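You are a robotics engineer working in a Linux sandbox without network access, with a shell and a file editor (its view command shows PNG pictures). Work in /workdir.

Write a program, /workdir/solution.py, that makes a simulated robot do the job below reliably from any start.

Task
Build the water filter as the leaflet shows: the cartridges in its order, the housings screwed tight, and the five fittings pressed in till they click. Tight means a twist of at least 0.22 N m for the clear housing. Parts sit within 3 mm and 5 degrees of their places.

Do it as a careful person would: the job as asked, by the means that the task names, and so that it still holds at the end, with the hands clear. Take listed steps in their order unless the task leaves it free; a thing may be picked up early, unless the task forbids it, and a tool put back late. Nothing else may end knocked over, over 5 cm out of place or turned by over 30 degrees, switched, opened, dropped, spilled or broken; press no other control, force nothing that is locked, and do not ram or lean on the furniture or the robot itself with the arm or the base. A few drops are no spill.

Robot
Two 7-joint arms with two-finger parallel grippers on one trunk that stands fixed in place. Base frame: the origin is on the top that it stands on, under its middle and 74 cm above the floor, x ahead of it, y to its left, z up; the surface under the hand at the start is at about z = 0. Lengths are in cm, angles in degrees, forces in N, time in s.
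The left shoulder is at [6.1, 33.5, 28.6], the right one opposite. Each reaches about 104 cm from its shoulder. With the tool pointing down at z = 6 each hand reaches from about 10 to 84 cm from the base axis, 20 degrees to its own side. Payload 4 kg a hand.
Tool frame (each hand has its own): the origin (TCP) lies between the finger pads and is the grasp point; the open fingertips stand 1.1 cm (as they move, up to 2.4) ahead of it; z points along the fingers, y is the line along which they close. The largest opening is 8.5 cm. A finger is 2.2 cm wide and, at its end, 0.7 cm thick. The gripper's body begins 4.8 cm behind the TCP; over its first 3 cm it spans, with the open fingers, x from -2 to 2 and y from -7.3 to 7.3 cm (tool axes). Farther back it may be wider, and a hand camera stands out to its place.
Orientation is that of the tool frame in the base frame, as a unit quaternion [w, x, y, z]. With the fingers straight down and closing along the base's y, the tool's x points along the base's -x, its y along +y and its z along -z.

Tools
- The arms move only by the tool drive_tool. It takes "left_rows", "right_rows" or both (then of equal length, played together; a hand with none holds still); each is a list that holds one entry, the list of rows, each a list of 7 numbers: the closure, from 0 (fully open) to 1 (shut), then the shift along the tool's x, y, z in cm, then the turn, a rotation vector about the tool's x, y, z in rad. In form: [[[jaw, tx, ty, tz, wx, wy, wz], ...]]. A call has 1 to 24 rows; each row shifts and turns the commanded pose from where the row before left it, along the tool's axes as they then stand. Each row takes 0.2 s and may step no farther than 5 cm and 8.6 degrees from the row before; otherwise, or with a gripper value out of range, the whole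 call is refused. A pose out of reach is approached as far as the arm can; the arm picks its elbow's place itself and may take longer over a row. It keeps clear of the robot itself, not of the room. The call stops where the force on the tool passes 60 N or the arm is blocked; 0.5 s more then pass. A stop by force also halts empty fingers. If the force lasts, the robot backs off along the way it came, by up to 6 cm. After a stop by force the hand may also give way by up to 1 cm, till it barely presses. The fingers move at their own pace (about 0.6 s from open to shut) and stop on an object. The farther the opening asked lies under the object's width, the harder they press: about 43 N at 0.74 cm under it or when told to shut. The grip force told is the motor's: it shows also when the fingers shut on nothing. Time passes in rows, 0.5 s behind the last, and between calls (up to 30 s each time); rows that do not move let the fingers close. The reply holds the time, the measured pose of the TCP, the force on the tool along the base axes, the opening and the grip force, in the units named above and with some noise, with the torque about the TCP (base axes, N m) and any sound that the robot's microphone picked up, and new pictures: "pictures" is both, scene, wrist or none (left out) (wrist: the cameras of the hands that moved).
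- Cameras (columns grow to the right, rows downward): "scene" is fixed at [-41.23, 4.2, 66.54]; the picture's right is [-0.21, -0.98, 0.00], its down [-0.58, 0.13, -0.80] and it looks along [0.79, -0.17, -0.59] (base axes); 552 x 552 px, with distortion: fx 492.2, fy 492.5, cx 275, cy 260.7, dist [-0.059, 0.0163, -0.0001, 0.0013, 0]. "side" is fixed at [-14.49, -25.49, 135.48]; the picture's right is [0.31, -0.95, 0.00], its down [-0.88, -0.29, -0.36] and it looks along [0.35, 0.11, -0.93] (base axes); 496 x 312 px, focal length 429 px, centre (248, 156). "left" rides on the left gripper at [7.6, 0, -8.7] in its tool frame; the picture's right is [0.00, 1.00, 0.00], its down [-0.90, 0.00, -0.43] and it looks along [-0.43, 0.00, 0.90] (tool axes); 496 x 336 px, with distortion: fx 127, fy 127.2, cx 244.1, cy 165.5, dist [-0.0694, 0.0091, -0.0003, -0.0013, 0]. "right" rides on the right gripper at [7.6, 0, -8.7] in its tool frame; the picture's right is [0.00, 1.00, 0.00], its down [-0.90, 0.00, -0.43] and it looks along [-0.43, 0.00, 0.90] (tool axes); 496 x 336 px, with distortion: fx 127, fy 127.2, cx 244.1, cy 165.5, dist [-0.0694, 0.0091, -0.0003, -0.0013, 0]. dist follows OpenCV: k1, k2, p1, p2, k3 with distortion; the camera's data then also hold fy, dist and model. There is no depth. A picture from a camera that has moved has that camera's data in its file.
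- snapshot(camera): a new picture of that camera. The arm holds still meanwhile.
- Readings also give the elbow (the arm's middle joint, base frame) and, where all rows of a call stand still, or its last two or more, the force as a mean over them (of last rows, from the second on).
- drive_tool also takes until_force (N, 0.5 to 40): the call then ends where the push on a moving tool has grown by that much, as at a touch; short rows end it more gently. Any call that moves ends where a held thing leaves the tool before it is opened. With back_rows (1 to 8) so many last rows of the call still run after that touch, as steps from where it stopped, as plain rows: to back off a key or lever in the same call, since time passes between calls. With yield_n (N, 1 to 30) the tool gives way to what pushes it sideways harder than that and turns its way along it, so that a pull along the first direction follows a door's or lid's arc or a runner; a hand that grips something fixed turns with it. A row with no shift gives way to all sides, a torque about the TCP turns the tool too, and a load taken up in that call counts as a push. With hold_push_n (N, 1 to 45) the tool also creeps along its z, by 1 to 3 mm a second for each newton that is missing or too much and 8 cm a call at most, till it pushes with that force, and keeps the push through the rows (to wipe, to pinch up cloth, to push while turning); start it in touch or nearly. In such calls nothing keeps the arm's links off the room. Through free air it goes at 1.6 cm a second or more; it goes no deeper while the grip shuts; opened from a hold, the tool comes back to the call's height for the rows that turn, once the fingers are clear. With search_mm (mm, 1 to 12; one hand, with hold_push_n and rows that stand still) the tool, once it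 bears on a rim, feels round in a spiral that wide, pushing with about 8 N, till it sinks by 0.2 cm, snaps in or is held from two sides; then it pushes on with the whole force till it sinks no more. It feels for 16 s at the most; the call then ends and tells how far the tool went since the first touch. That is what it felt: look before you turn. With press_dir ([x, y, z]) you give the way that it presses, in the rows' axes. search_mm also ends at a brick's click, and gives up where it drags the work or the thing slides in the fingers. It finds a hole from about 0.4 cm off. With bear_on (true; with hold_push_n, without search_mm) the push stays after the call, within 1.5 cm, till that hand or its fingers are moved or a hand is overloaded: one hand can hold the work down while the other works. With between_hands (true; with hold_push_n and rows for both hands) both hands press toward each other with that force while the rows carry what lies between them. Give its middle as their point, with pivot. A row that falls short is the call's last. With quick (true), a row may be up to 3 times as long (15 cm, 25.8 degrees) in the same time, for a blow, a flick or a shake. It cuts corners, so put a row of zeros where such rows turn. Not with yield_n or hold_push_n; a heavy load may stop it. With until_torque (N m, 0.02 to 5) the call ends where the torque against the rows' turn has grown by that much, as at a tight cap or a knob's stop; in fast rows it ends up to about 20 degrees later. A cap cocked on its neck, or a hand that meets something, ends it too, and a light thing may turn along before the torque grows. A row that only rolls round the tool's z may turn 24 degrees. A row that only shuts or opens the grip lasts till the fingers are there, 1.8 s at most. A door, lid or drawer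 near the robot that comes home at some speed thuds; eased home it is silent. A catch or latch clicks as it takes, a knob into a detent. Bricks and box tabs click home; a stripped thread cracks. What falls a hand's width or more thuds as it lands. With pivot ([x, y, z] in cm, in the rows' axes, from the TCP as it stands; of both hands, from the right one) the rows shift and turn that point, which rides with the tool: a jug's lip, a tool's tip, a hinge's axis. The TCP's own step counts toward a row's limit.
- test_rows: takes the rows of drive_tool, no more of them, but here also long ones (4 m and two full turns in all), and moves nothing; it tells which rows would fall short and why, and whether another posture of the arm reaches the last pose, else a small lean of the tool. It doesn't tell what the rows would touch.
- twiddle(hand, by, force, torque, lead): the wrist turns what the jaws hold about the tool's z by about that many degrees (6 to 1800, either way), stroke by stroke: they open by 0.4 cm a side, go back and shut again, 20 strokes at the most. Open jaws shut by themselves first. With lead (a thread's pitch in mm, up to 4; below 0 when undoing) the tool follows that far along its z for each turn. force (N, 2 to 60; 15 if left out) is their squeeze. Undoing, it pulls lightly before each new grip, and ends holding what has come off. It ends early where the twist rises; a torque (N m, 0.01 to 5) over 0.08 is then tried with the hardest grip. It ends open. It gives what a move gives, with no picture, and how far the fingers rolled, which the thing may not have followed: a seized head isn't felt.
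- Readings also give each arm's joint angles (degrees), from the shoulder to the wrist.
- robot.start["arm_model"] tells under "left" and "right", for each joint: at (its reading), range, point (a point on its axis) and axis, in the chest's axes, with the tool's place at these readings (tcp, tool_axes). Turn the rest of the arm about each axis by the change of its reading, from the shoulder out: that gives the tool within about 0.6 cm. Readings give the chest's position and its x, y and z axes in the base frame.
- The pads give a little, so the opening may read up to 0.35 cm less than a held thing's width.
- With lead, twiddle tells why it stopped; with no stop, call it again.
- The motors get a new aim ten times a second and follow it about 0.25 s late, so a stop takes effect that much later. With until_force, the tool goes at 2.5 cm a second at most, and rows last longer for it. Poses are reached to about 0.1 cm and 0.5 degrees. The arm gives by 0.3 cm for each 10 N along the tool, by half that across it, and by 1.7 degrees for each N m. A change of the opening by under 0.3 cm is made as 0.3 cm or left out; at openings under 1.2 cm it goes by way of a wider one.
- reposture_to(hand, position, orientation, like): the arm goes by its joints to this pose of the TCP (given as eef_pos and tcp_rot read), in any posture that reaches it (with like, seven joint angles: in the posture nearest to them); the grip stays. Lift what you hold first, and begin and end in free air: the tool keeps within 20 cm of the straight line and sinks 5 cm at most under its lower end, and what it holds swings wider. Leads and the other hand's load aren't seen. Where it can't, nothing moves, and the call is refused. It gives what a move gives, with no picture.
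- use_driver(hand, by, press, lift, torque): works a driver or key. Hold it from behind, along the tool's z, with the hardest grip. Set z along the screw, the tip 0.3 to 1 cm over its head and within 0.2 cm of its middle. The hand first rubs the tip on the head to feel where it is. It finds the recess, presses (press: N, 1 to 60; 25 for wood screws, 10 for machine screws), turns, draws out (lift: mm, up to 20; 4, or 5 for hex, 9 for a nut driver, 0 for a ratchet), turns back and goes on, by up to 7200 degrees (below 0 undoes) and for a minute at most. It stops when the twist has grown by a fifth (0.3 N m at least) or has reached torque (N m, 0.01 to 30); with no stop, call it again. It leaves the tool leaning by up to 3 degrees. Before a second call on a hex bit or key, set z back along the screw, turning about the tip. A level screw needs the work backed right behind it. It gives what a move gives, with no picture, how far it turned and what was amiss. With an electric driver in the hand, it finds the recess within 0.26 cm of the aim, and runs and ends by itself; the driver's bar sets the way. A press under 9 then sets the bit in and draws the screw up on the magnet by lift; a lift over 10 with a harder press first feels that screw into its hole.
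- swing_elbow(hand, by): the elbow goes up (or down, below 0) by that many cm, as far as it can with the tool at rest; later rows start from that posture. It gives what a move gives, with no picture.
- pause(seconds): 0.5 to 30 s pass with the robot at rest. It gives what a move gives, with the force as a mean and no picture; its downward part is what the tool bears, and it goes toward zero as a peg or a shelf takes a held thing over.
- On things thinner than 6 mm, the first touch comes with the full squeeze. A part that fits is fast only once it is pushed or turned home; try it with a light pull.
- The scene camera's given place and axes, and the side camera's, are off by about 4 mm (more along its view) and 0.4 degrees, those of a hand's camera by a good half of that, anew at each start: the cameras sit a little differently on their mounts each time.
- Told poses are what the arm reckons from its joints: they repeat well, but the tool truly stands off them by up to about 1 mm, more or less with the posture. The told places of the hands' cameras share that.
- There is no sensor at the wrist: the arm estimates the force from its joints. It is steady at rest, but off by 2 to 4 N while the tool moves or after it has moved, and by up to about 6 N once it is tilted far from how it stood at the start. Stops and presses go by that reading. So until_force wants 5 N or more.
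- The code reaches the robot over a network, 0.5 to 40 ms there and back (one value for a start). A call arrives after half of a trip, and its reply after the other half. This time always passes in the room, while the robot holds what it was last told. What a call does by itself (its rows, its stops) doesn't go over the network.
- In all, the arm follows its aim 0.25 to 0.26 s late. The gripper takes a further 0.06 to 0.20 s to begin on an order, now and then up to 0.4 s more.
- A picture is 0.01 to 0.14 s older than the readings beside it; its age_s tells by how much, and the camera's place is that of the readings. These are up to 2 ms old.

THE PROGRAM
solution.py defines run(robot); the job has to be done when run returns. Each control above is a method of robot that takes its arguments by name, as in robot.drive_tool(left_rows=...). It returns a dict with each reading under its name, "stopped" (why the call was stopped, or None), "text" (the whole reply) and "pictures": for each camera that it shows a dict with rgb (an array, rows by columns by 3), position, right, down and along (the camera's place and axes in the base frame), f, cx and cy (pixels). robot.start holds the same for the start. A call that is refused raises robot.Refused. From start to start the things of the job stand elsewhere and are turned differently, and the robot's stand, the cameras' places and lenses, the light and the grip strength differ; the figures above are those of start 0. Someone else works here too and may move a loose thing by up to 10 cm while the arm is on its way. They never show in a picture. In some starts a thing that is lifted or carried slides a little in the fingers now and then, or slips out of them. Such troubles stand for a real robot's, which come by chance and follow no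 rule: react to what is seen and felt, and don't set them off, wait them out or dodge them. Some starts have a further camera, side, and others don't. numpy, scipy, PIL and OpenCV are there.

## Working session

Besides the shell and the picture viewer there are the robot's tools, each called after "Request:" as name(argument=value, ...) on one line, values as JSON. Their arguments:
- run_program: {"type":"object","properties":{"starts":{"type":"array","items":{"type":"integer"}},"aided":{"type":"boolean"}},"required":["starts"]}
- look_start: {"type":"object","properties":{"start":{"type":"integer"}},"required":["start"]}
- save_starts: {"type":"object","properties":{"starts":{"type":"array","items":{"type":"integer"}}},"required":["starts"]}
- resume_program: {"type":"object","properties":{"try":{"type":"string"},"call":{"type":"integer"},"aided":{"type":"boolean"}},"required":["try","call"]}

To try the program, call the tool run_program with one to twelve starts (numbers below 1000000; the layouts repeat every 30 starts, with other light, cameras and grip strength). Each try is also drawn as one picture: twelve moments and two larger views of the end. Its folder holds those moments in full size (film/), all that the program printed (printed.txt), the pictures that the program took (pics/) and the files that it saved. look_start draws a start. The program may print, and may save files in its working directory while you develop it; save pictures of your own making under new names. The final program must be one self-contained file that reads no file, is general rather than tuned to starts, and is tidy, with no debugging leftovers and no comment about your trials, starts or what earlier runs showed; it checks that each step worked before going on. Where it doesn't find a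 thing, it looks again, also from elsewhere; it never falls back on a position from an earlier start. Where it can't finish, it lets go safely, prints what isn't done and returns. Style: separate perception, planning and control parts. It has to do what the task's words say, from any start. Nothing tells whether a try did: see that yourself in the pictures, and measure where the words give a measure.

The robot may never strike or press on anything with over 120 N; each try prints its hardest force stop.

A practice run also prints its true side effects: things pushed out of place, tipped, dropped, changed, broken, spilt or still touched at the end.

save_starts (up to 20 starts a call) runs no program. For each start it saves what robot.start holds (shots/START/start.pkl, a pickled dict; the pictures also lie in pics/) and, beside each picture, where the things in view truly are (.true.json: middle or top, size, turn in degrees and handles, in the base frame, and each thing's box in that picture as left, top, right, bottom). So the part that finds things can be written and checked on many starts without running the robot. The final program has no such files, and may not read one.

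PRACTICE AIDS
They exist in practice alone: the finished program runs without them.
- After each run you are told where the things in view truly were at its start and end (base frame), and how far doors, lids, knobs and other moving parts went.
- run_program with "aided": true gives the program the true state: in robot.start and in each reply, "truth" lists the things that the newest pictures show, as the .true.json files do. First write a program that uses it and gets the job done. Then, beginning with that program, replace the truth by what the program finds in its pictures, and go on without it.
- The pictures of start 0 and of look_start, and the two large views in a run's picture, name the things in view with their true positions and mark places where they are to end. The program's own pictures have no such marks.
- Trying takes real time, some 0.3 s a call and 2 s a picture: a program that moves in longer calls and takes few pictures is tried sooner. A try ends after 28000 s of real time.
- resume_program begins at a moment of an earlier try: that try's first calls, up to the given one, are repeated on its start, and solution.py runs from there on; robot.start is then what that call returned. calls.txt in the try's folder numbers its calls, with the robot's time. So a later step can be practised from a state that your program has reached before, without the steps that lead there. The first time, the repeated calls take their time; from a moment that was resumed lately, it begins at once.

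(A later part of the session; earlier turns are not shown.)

View /workdir/v/mask.png

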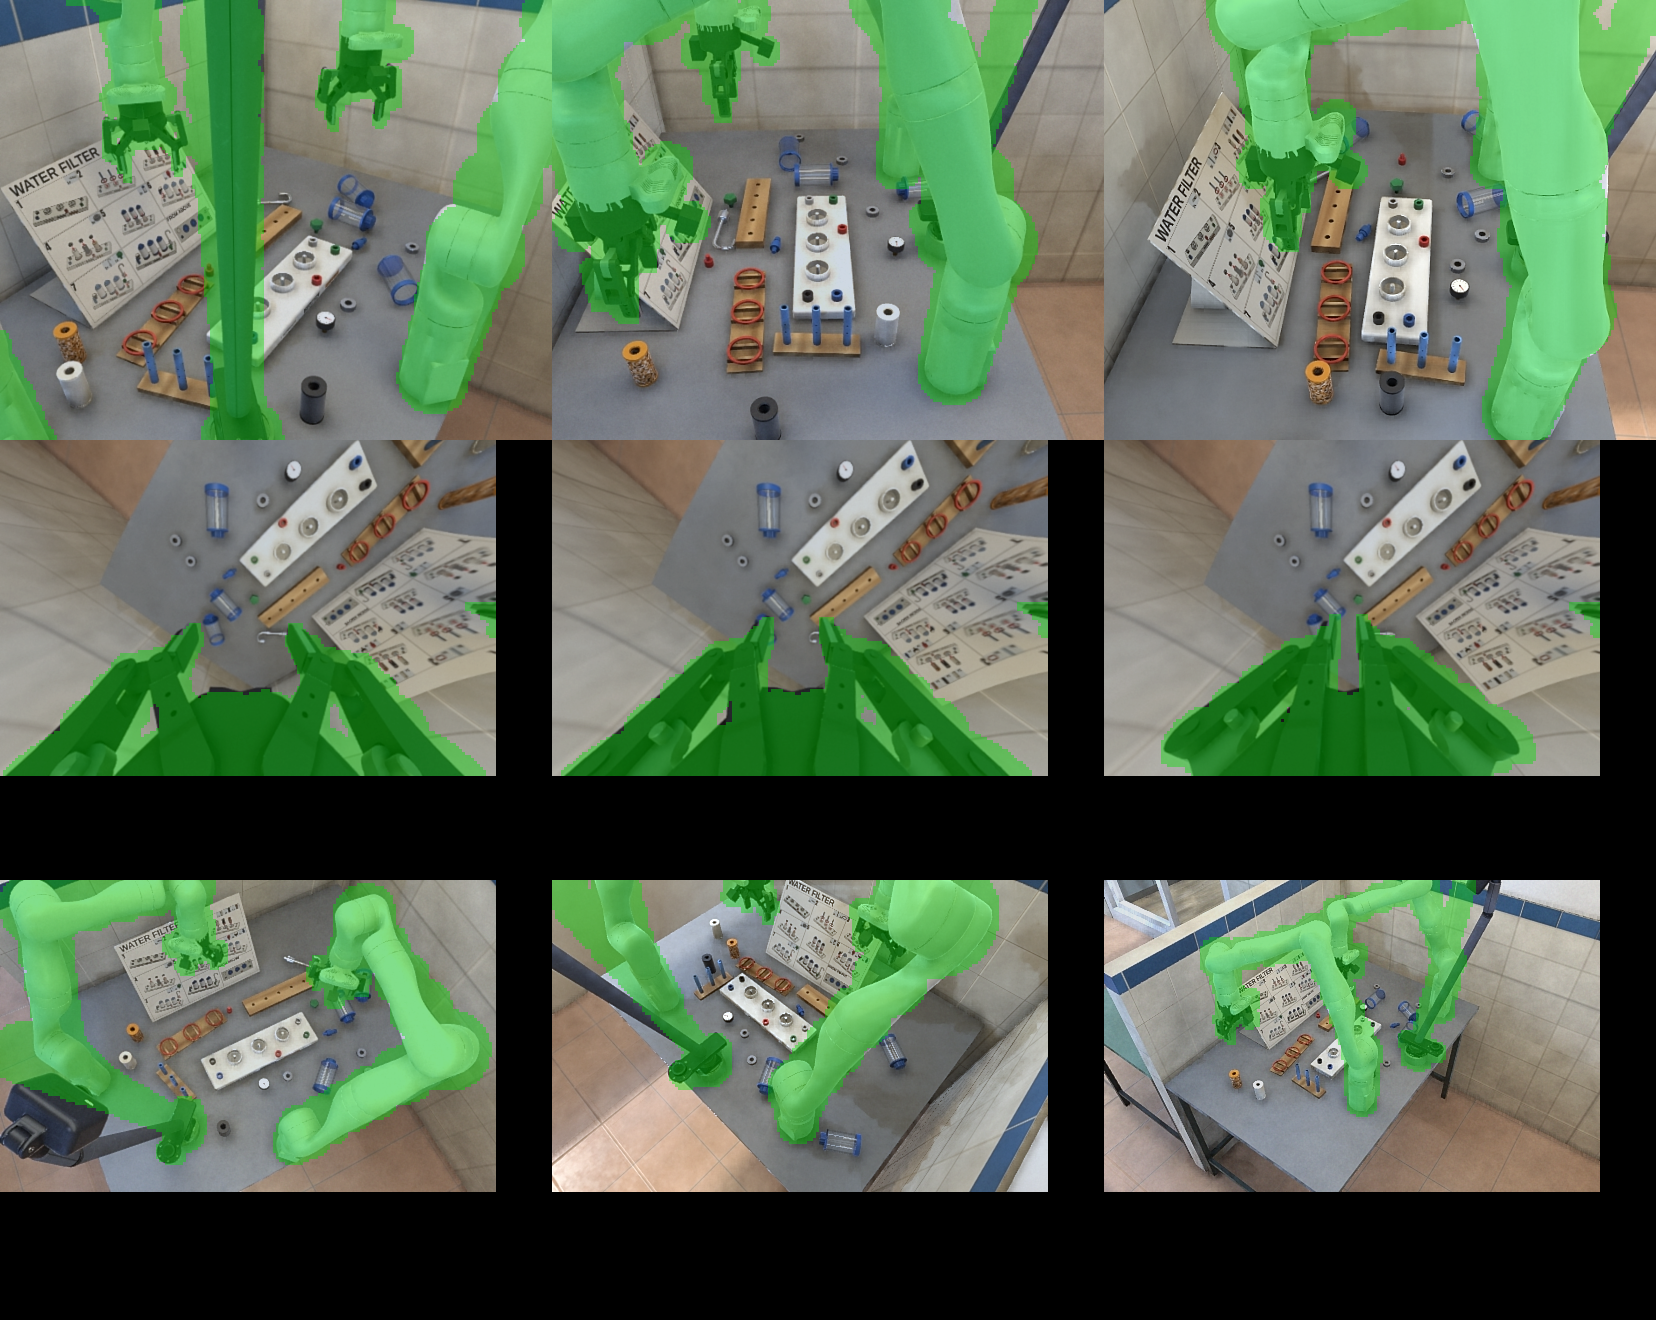

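```bash
cd /workdir; ls; ls dev dev/src; wc -l dev/src/*
```

```text
cap
dev
pics
runs
shots
solution.py
start0
v
dev:
__pycache__
build.py
geo.py
kin0.py
kin1.py
manif.pkl
rect.py
sol.py
src
t_null.py
tv.py
xl.py

dev/src:
a_common.py
b_models.py
c_robot.py
d_perception.py
  117 dev/src/a_common.py
  147 dev/src/b_models.py
  150 dev/src/c_robot.py
  299 dev/src/d_perception.py
  713 total
```

```bash
cd /workdir/dev; cat src/a_common.py src/b_models.py
```

```text
"""Builds the water filter as its leaflet shows.

The file has five parts: geometry, the models of the things, perception, planning and control.
Lengths are in cm, angles in radians unless a name says otherwise, poses are 4 x 4 matrices.
"""
import os

os.environ.setdefault("OMP_NUM_THREADS", "1")
os.environ.setdefault("OPENBLAS_NUM_THREADS", "1")

from dataclasses import dataclass, field

import cv2
import numpy as np
from scipy.spatial.transform import Rotation

cv2.setNumThreads(1)

# ======================================================================================
# Geometry
# ======================================================================================

EX, EY, EZ = np.eye(3)
DEG = np.pi / 180
DOWN = np.diag([-1.0, 1.0, -1.0])
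HANDS = ("left", "right")


def norm(v):
    return np.linalg.norm(v, axis=-1)


def unit(v):
    return v / np.maximum(norm(v), 1e-9)[..., None]


def dot(a, b):
    return (a * b).sum(-1)


def wrap(angle):
    return (angle + np.pi) % (2 * np.pi) - np.pi


def heading(v):
    return np.arctan2(v[..., 1], v[..., 0])


def direction(angle):
    return np.stack([np.cos(angle), np.sin(angle), np.zeros_like(angle)], -1)


def about(axis, angle):
    """Rotation matrices about one unit axis by one angle or an array of them."""
    x, y, z = axis
    k = np.array([[0, -z, y], [z, 0, -x], [-y, x, 0.0]])
    angle = np.asarray(angle, float)[..., None, None]
    return np.eye(3) + np.sin(angle) * k + (1 - np.cos(angle)) * (k @ k)


def from_rotvec(v):
    v = np.asarray(v, float)
    return Rotation.from_rotvec(v.reshape(-1, 3)).as_matrix().reshape(v.shape[:-1] + (3, 3))


def to_rotvec(r):
    return Rotation.from_matrix(r.reshape(-1, 3, 3)).as_rotvec().reshape(r.shape[:-2] + (3,))


def swing(a, b):
    """The smallest rotation that takes the direction a to the direction b."""
    axis = np.cross(a, b)
    return from_rotvec(unit(axis) * np.arctan2(norm(axis), dot(a, b))[..., None])


def pose(position=(0.0, 0.0, 0.0), rotation=np.eye(3)):
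    position = np.asarray(position, float)
    out = np.zeros(np.broadcast_shapes(position.shape[:-1], rotation.shape[:-2]) + (4, 4))
    out[..., :3, :3], out[..., :3, 3], out[..., 3, 3] = rotation, position, 1
    return out


def inverse(t):
    r = np.swapaxes(t[..., :3, :3], -1, -2)
    return pose(-(r @ t[..., :3, 3:])[..., 0], r)


def apply(t, points):
    """Points of a frame in its parent; for a stack of poses, one set of points per pose."""
    points = np.asarray(points, float)
    if points.ndim == 1:
        return t[..., :3, :3] @ points + t[..., :3, 3]
    return points @ np.swapaxes(t[..., :3, :3], -1, -2) + t[..., None, :3, 3]


def shifted(t, by):
    return pose(t[..., :3, 3] + by, t[..., :3, :3])


def turned(t, rotation, point):
    """The pose t after a rotation (in the parent's axes) about a point."""
    arm = (t[..., :3, 3] - point)[..., None]
    return pose((rotation @ arm)[..., 0] + point, rotation @ t[..., :3, :3])


def spun(angle):
    return pose(rotation=about(EZ, angle))


def lean(t):
    """The angle between a frame's z axis and the vertical."""
    return np.arccos(np.clip(t[..., 2, 2], -1, 1))


def grid(*axes):
    """All combinations of the values given, one array for each argument."""
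    return [a.ravel() for a in np.meshgrid(*axes, indexing="ij")]
# ======================================================================================
# Models of the things
# ======================================================================================

# Looks: hue (colour minus its mean, over its brightness) and the range of brightness, the bench being 1.
LOOKS = {
    "none": ((0, 0, 0), 0.45, 1.3),
    "red": ((0.9, -0.45, -0.45), 0.3, 2.5),
    "green": ((-0.25, 0.45, -0.2), 0.3, 2.5),
    "blue": ((-0.45, -0.08, 0.53), 0.3, 2.5),
    "sky": ((-0.4, 0.02, 0.38), 0.3, 2.5),
    "orange": ((0.55, 0.02, -0.57), 0.3, 2.5),
    "wood": ((0.38, 0.0, -0.38), 0.3, 2.5),
    "white": ((0, 0, 0), 1.35, 3.0),
    "pale": ((0, 0, 0), 0.6, 3.0),
    "grey": ((0, 0, 0), 0.95, 1.7),
    "dim": ((0, 0, 0), 0.3, 0.95),
    "soot": ((0, 0, 0), 0.3, 0.85),
    "black": ((0, 0, 0), 0.0, 0.55),
    "chrome": ((0, 0, 0), 0.0, 3.0),
}
LOOK = {name: i for i, name in enumerate(LOOKS)}
HUE = np.array([look[0] for look in LOOKS.values()], float)
BRIGHTNESS = np.array([look[1:] for look in LOOKS.values()])


@dataclass
class Drum:
    """A cylinder from a to b, perhaps bored, with the looks of its side, its ends and its bore."""
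    a: np.ndarray
    b: np.ndarray
    radius: float
    side: str
    ends: str = None
    bore: float = 0.0
    inside: str = None


def drum(z0, z1, radius, *looks, at=(0, 0), **more):
    return Drum(np.r_[at, z0], np.r_[at, z1], radius, *looks, **more)


def pipe(points, radius, look):
    points = np.asarray(points, float)
    slack = 0.04 * unit(points[1:] - points[:-1])
    return [Drum(a - s, b + s, radius, look) for a, b, s in zip(points[:-1], points[1:], slack)]


class Shape:
    """A body made of drums. It tells what a ray sees and where its edges lie."""

    def __init__(self, drums):
        self.drums = drums
        self.a = np.array([d.a for d in drums], float)
        span = np.array([d.b for d in drums]) - self.a
        self.length, self.axis = norm(span), unit(span)
        self.radius = np.array([d.radius for d in drums])
        self.bore = np.array([d.bore for d in drums])
        self.looks = np.array([[LOOK[n or d.side] for n in (d.side, d.inside, d.ends, d.ends)] for d in drums])
        across = unit(np.cross(self.axis, np.where(np.abs(self.axis[:, 1:2]) < 0.9, EY, EZ)))
        self.frames = np.stack([across, np.cross(self.axis, across), self.axis], -1)
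        self.hull = np.concatenate([self._rim(i, z, self.radius[i], 16)[0]
                                    for i in range(len(drums)) for z in (0, self.length[i])])

    def _rim(self, i, z, radius, count):
        angle = (np.arange(count) + 0.5) * 2 * np.pi / count
        axes = self.frames[i].T
        return self.a[i] + (radius * direction(angle) + z * EZ) @ axes, direction(angle + np.pi / 2) @ axes

    def cast(self, eye, rays):
        """The look and the distance of the first surface that each ray meets."""
        o = np.einsum("mi,mij->mj", eye - self.a, self.frames)
        d = np.einsum("ni,mij->nmj", rays, self.frames)
        a, b = dot(d[..., :2], d[..., :2]) + 1e-12, dot(d[..., :2], o[:, :2])
        hits = []
        for radius, sign in ((self.radius - 0.01, -1), (self.bore + 0.01, 1)):
            root = b * b - a * (dot(o[:, :2], o[:, :2]) - radius ** 2)
            t = (-b + sign * np.sqrt(np.abs(root))) / a
            z = o[:, 2] + t * d[..., 2]
            hits.append(np.where((root > 0) & (radius > 0.02) & (z > 0) & (z < self.length), t, np.inf))
        for z in (0.0, self.length):
            t = (z - o[:, 2]) / np.where(np.abs(d[..., 2]) < 1e-9, 1e-9, d[..., 2])
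            r = norm(o[:, :2] + t[..., None] * d[..., :2])
            hits.append(np.where((r >= self.bore) & (r < self.radius), t, np.inf))
        hits = np.stack(hits, -1).reshape(len(rays), self.looks.size)
        hits[hits < 0] = np.inf
        first = hits.argmin(1)
        distance = hits[np.arange(len(rays)), first]
        return np.where(np.isfinite(distance), self.looks.ravel()[first], 0), distance

    def edges(self, eye, spacing):
        """Points on the edges seen from the eye, their normals, and the looks behind and ahead of them."""
        pieces = []
        for i, length in enumerate(self.length):
            if length > 0.1 or self.bore[i] == 0:
                for z, radius in zip(*grid((0, length) if length > 0.1 else (length,),
                                           sorted({self.radius[i], self.bore[i]} - {0}))):
                    pieces.append(self._rim(i, z, radius, max(10, int(2 * np.pi * radius / spacing))))
            local = (eye - self.a[i]) @ self.frames[i]
            if norm(local[:2]) > self.radius[i] and length > 0.3:
                count = max(1, int(length / spacing))
                half = np.arccos(self.radius[i] / norm(local[:2]))
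                angle, z = grid(heading(local) + np.array([-half, half]), (np.arange(count) + 0.5) / count)
                points = self.radius[i] * direction(angle) + np.outer(z * length, EZ)
                pieces.append((self.a[i] + points @ self.frames[i].T, np.tile(self.axis[i], (len(z), 1))))
        points, tangents = (np.concatenate(p) for p in zip(*pieces))
        seen = self.cast(eye, unit(points - eye))[1] > norm(points - eye) - 0.12
        points, normals = points[seen], unit(np.cross(tangents, points - eye)[seen])
        behind, ahead = (self.cast(eye, unit(points + side * 0.13 * normals - eye))[0] for side in (-1, 1))
        keep = behind != ahead
        return points[keep], normals[keep], behind[keep], ahead[keep]


def cartridge_shape(side, ends):
    return Shape([drum(0, 7.2, 1.92, side, ends, bore=0.78, inside="black" if ends == "soot" else "dim")])


def tap_shape():
    bend = [(2.15 - 2.15 * np.cos(a), 0, 11.4 + 1.9 * np.sin(a)) for a in np.linspace(0, np.pi, 7)]
    return Shape([drum(0, 1.2, 0.5, "chrome"), drum(1.2, 3.6, 1.3, "chrome")]
                 + pipe([(0, 0, 3.6)] + bend + [(4.3, 0, 10.9)], 0.43, "chrome"))


SHAPES = {
    "tube": Shape([drum(0, 8.8, 0.68, "sky", bore=0.42, inside="black")]),
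    "seal": Shape(pipe(2.75 * direction(np.arange(17) * np.pi / 8) + 0.25 * EZ, 0.25, "red")),
    "white": cartridge_shape("pale", "white"),
    "black": cartridge_shape("black", "soot"),
    "orange": cartridge_shape("orange", "orange"),
    "collar": Shape([drum(0, 1.2, 1.52, "dim", "grey", bore=0.74, inside="black")]),
    "housing": Shape([drum(0, 1.2, 2.9, "blue", bore=2.6), drum(9.2, 9.8, 2.9, "blue"),
                      drum(9.8, 11.0, 1.8, "blue")]),
    "plug": Shape([drum(0, 1.2, 0.5, "red"), drum(1.2, 2.9, 1.0, "red")]),
    "gauge": Shape([drum(0, 1.2, 0.5, "orange"), drum(1.2, 1.9, 0.85, "orange"), drum(1.9, 3.55, 1.8, "black"),
                    drum(3.55, 3.6, 1.6, "white")]),
    "connector": Shape([drum(0, 1.2, 0.5, "blue"), drum(1.2, 2.8, 1.1, "blue"), drum(2.8, 4.8, 0.75, "blue")]),
    "knob": Shape([drum(0, 1.2, 0.5, "green"), drum(1.2, 2.0, 0.8, "green"), drum(2.0, 3.0, 1.55, "green")]),
    "tap": tap_shape(),
}

# The manifold's frame: its middle socket, x toward the tap's end, y toward the leaflet.
PLATE_TOP, PORT_TOP, SOCKET_TOP, PIN_TOP = 2.0, 3.6, 3.4, 4.2
SOCKETS = [(-8.85, 0.0), (0.0, 0.0), (8.85, 0.0)]
PORTS = {"gauge": (-15.85, 1.7), "connector": (-15.85, -3.8), "plug": (4.4, -5.5),
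         "tap": (15.85, 1.7), "knob": (15.85, -3.8)}
PORT_LOOKS = {"gauge": "black", "connector": "blue", "plug": "red", "tap": "grey", "knob": "green"}
PLATE_LOW, PLATE_HIGH = np.array([-19.0, -7.0, 0.0]), np.array([19.0, 4.6, PLATE_TOP])
```

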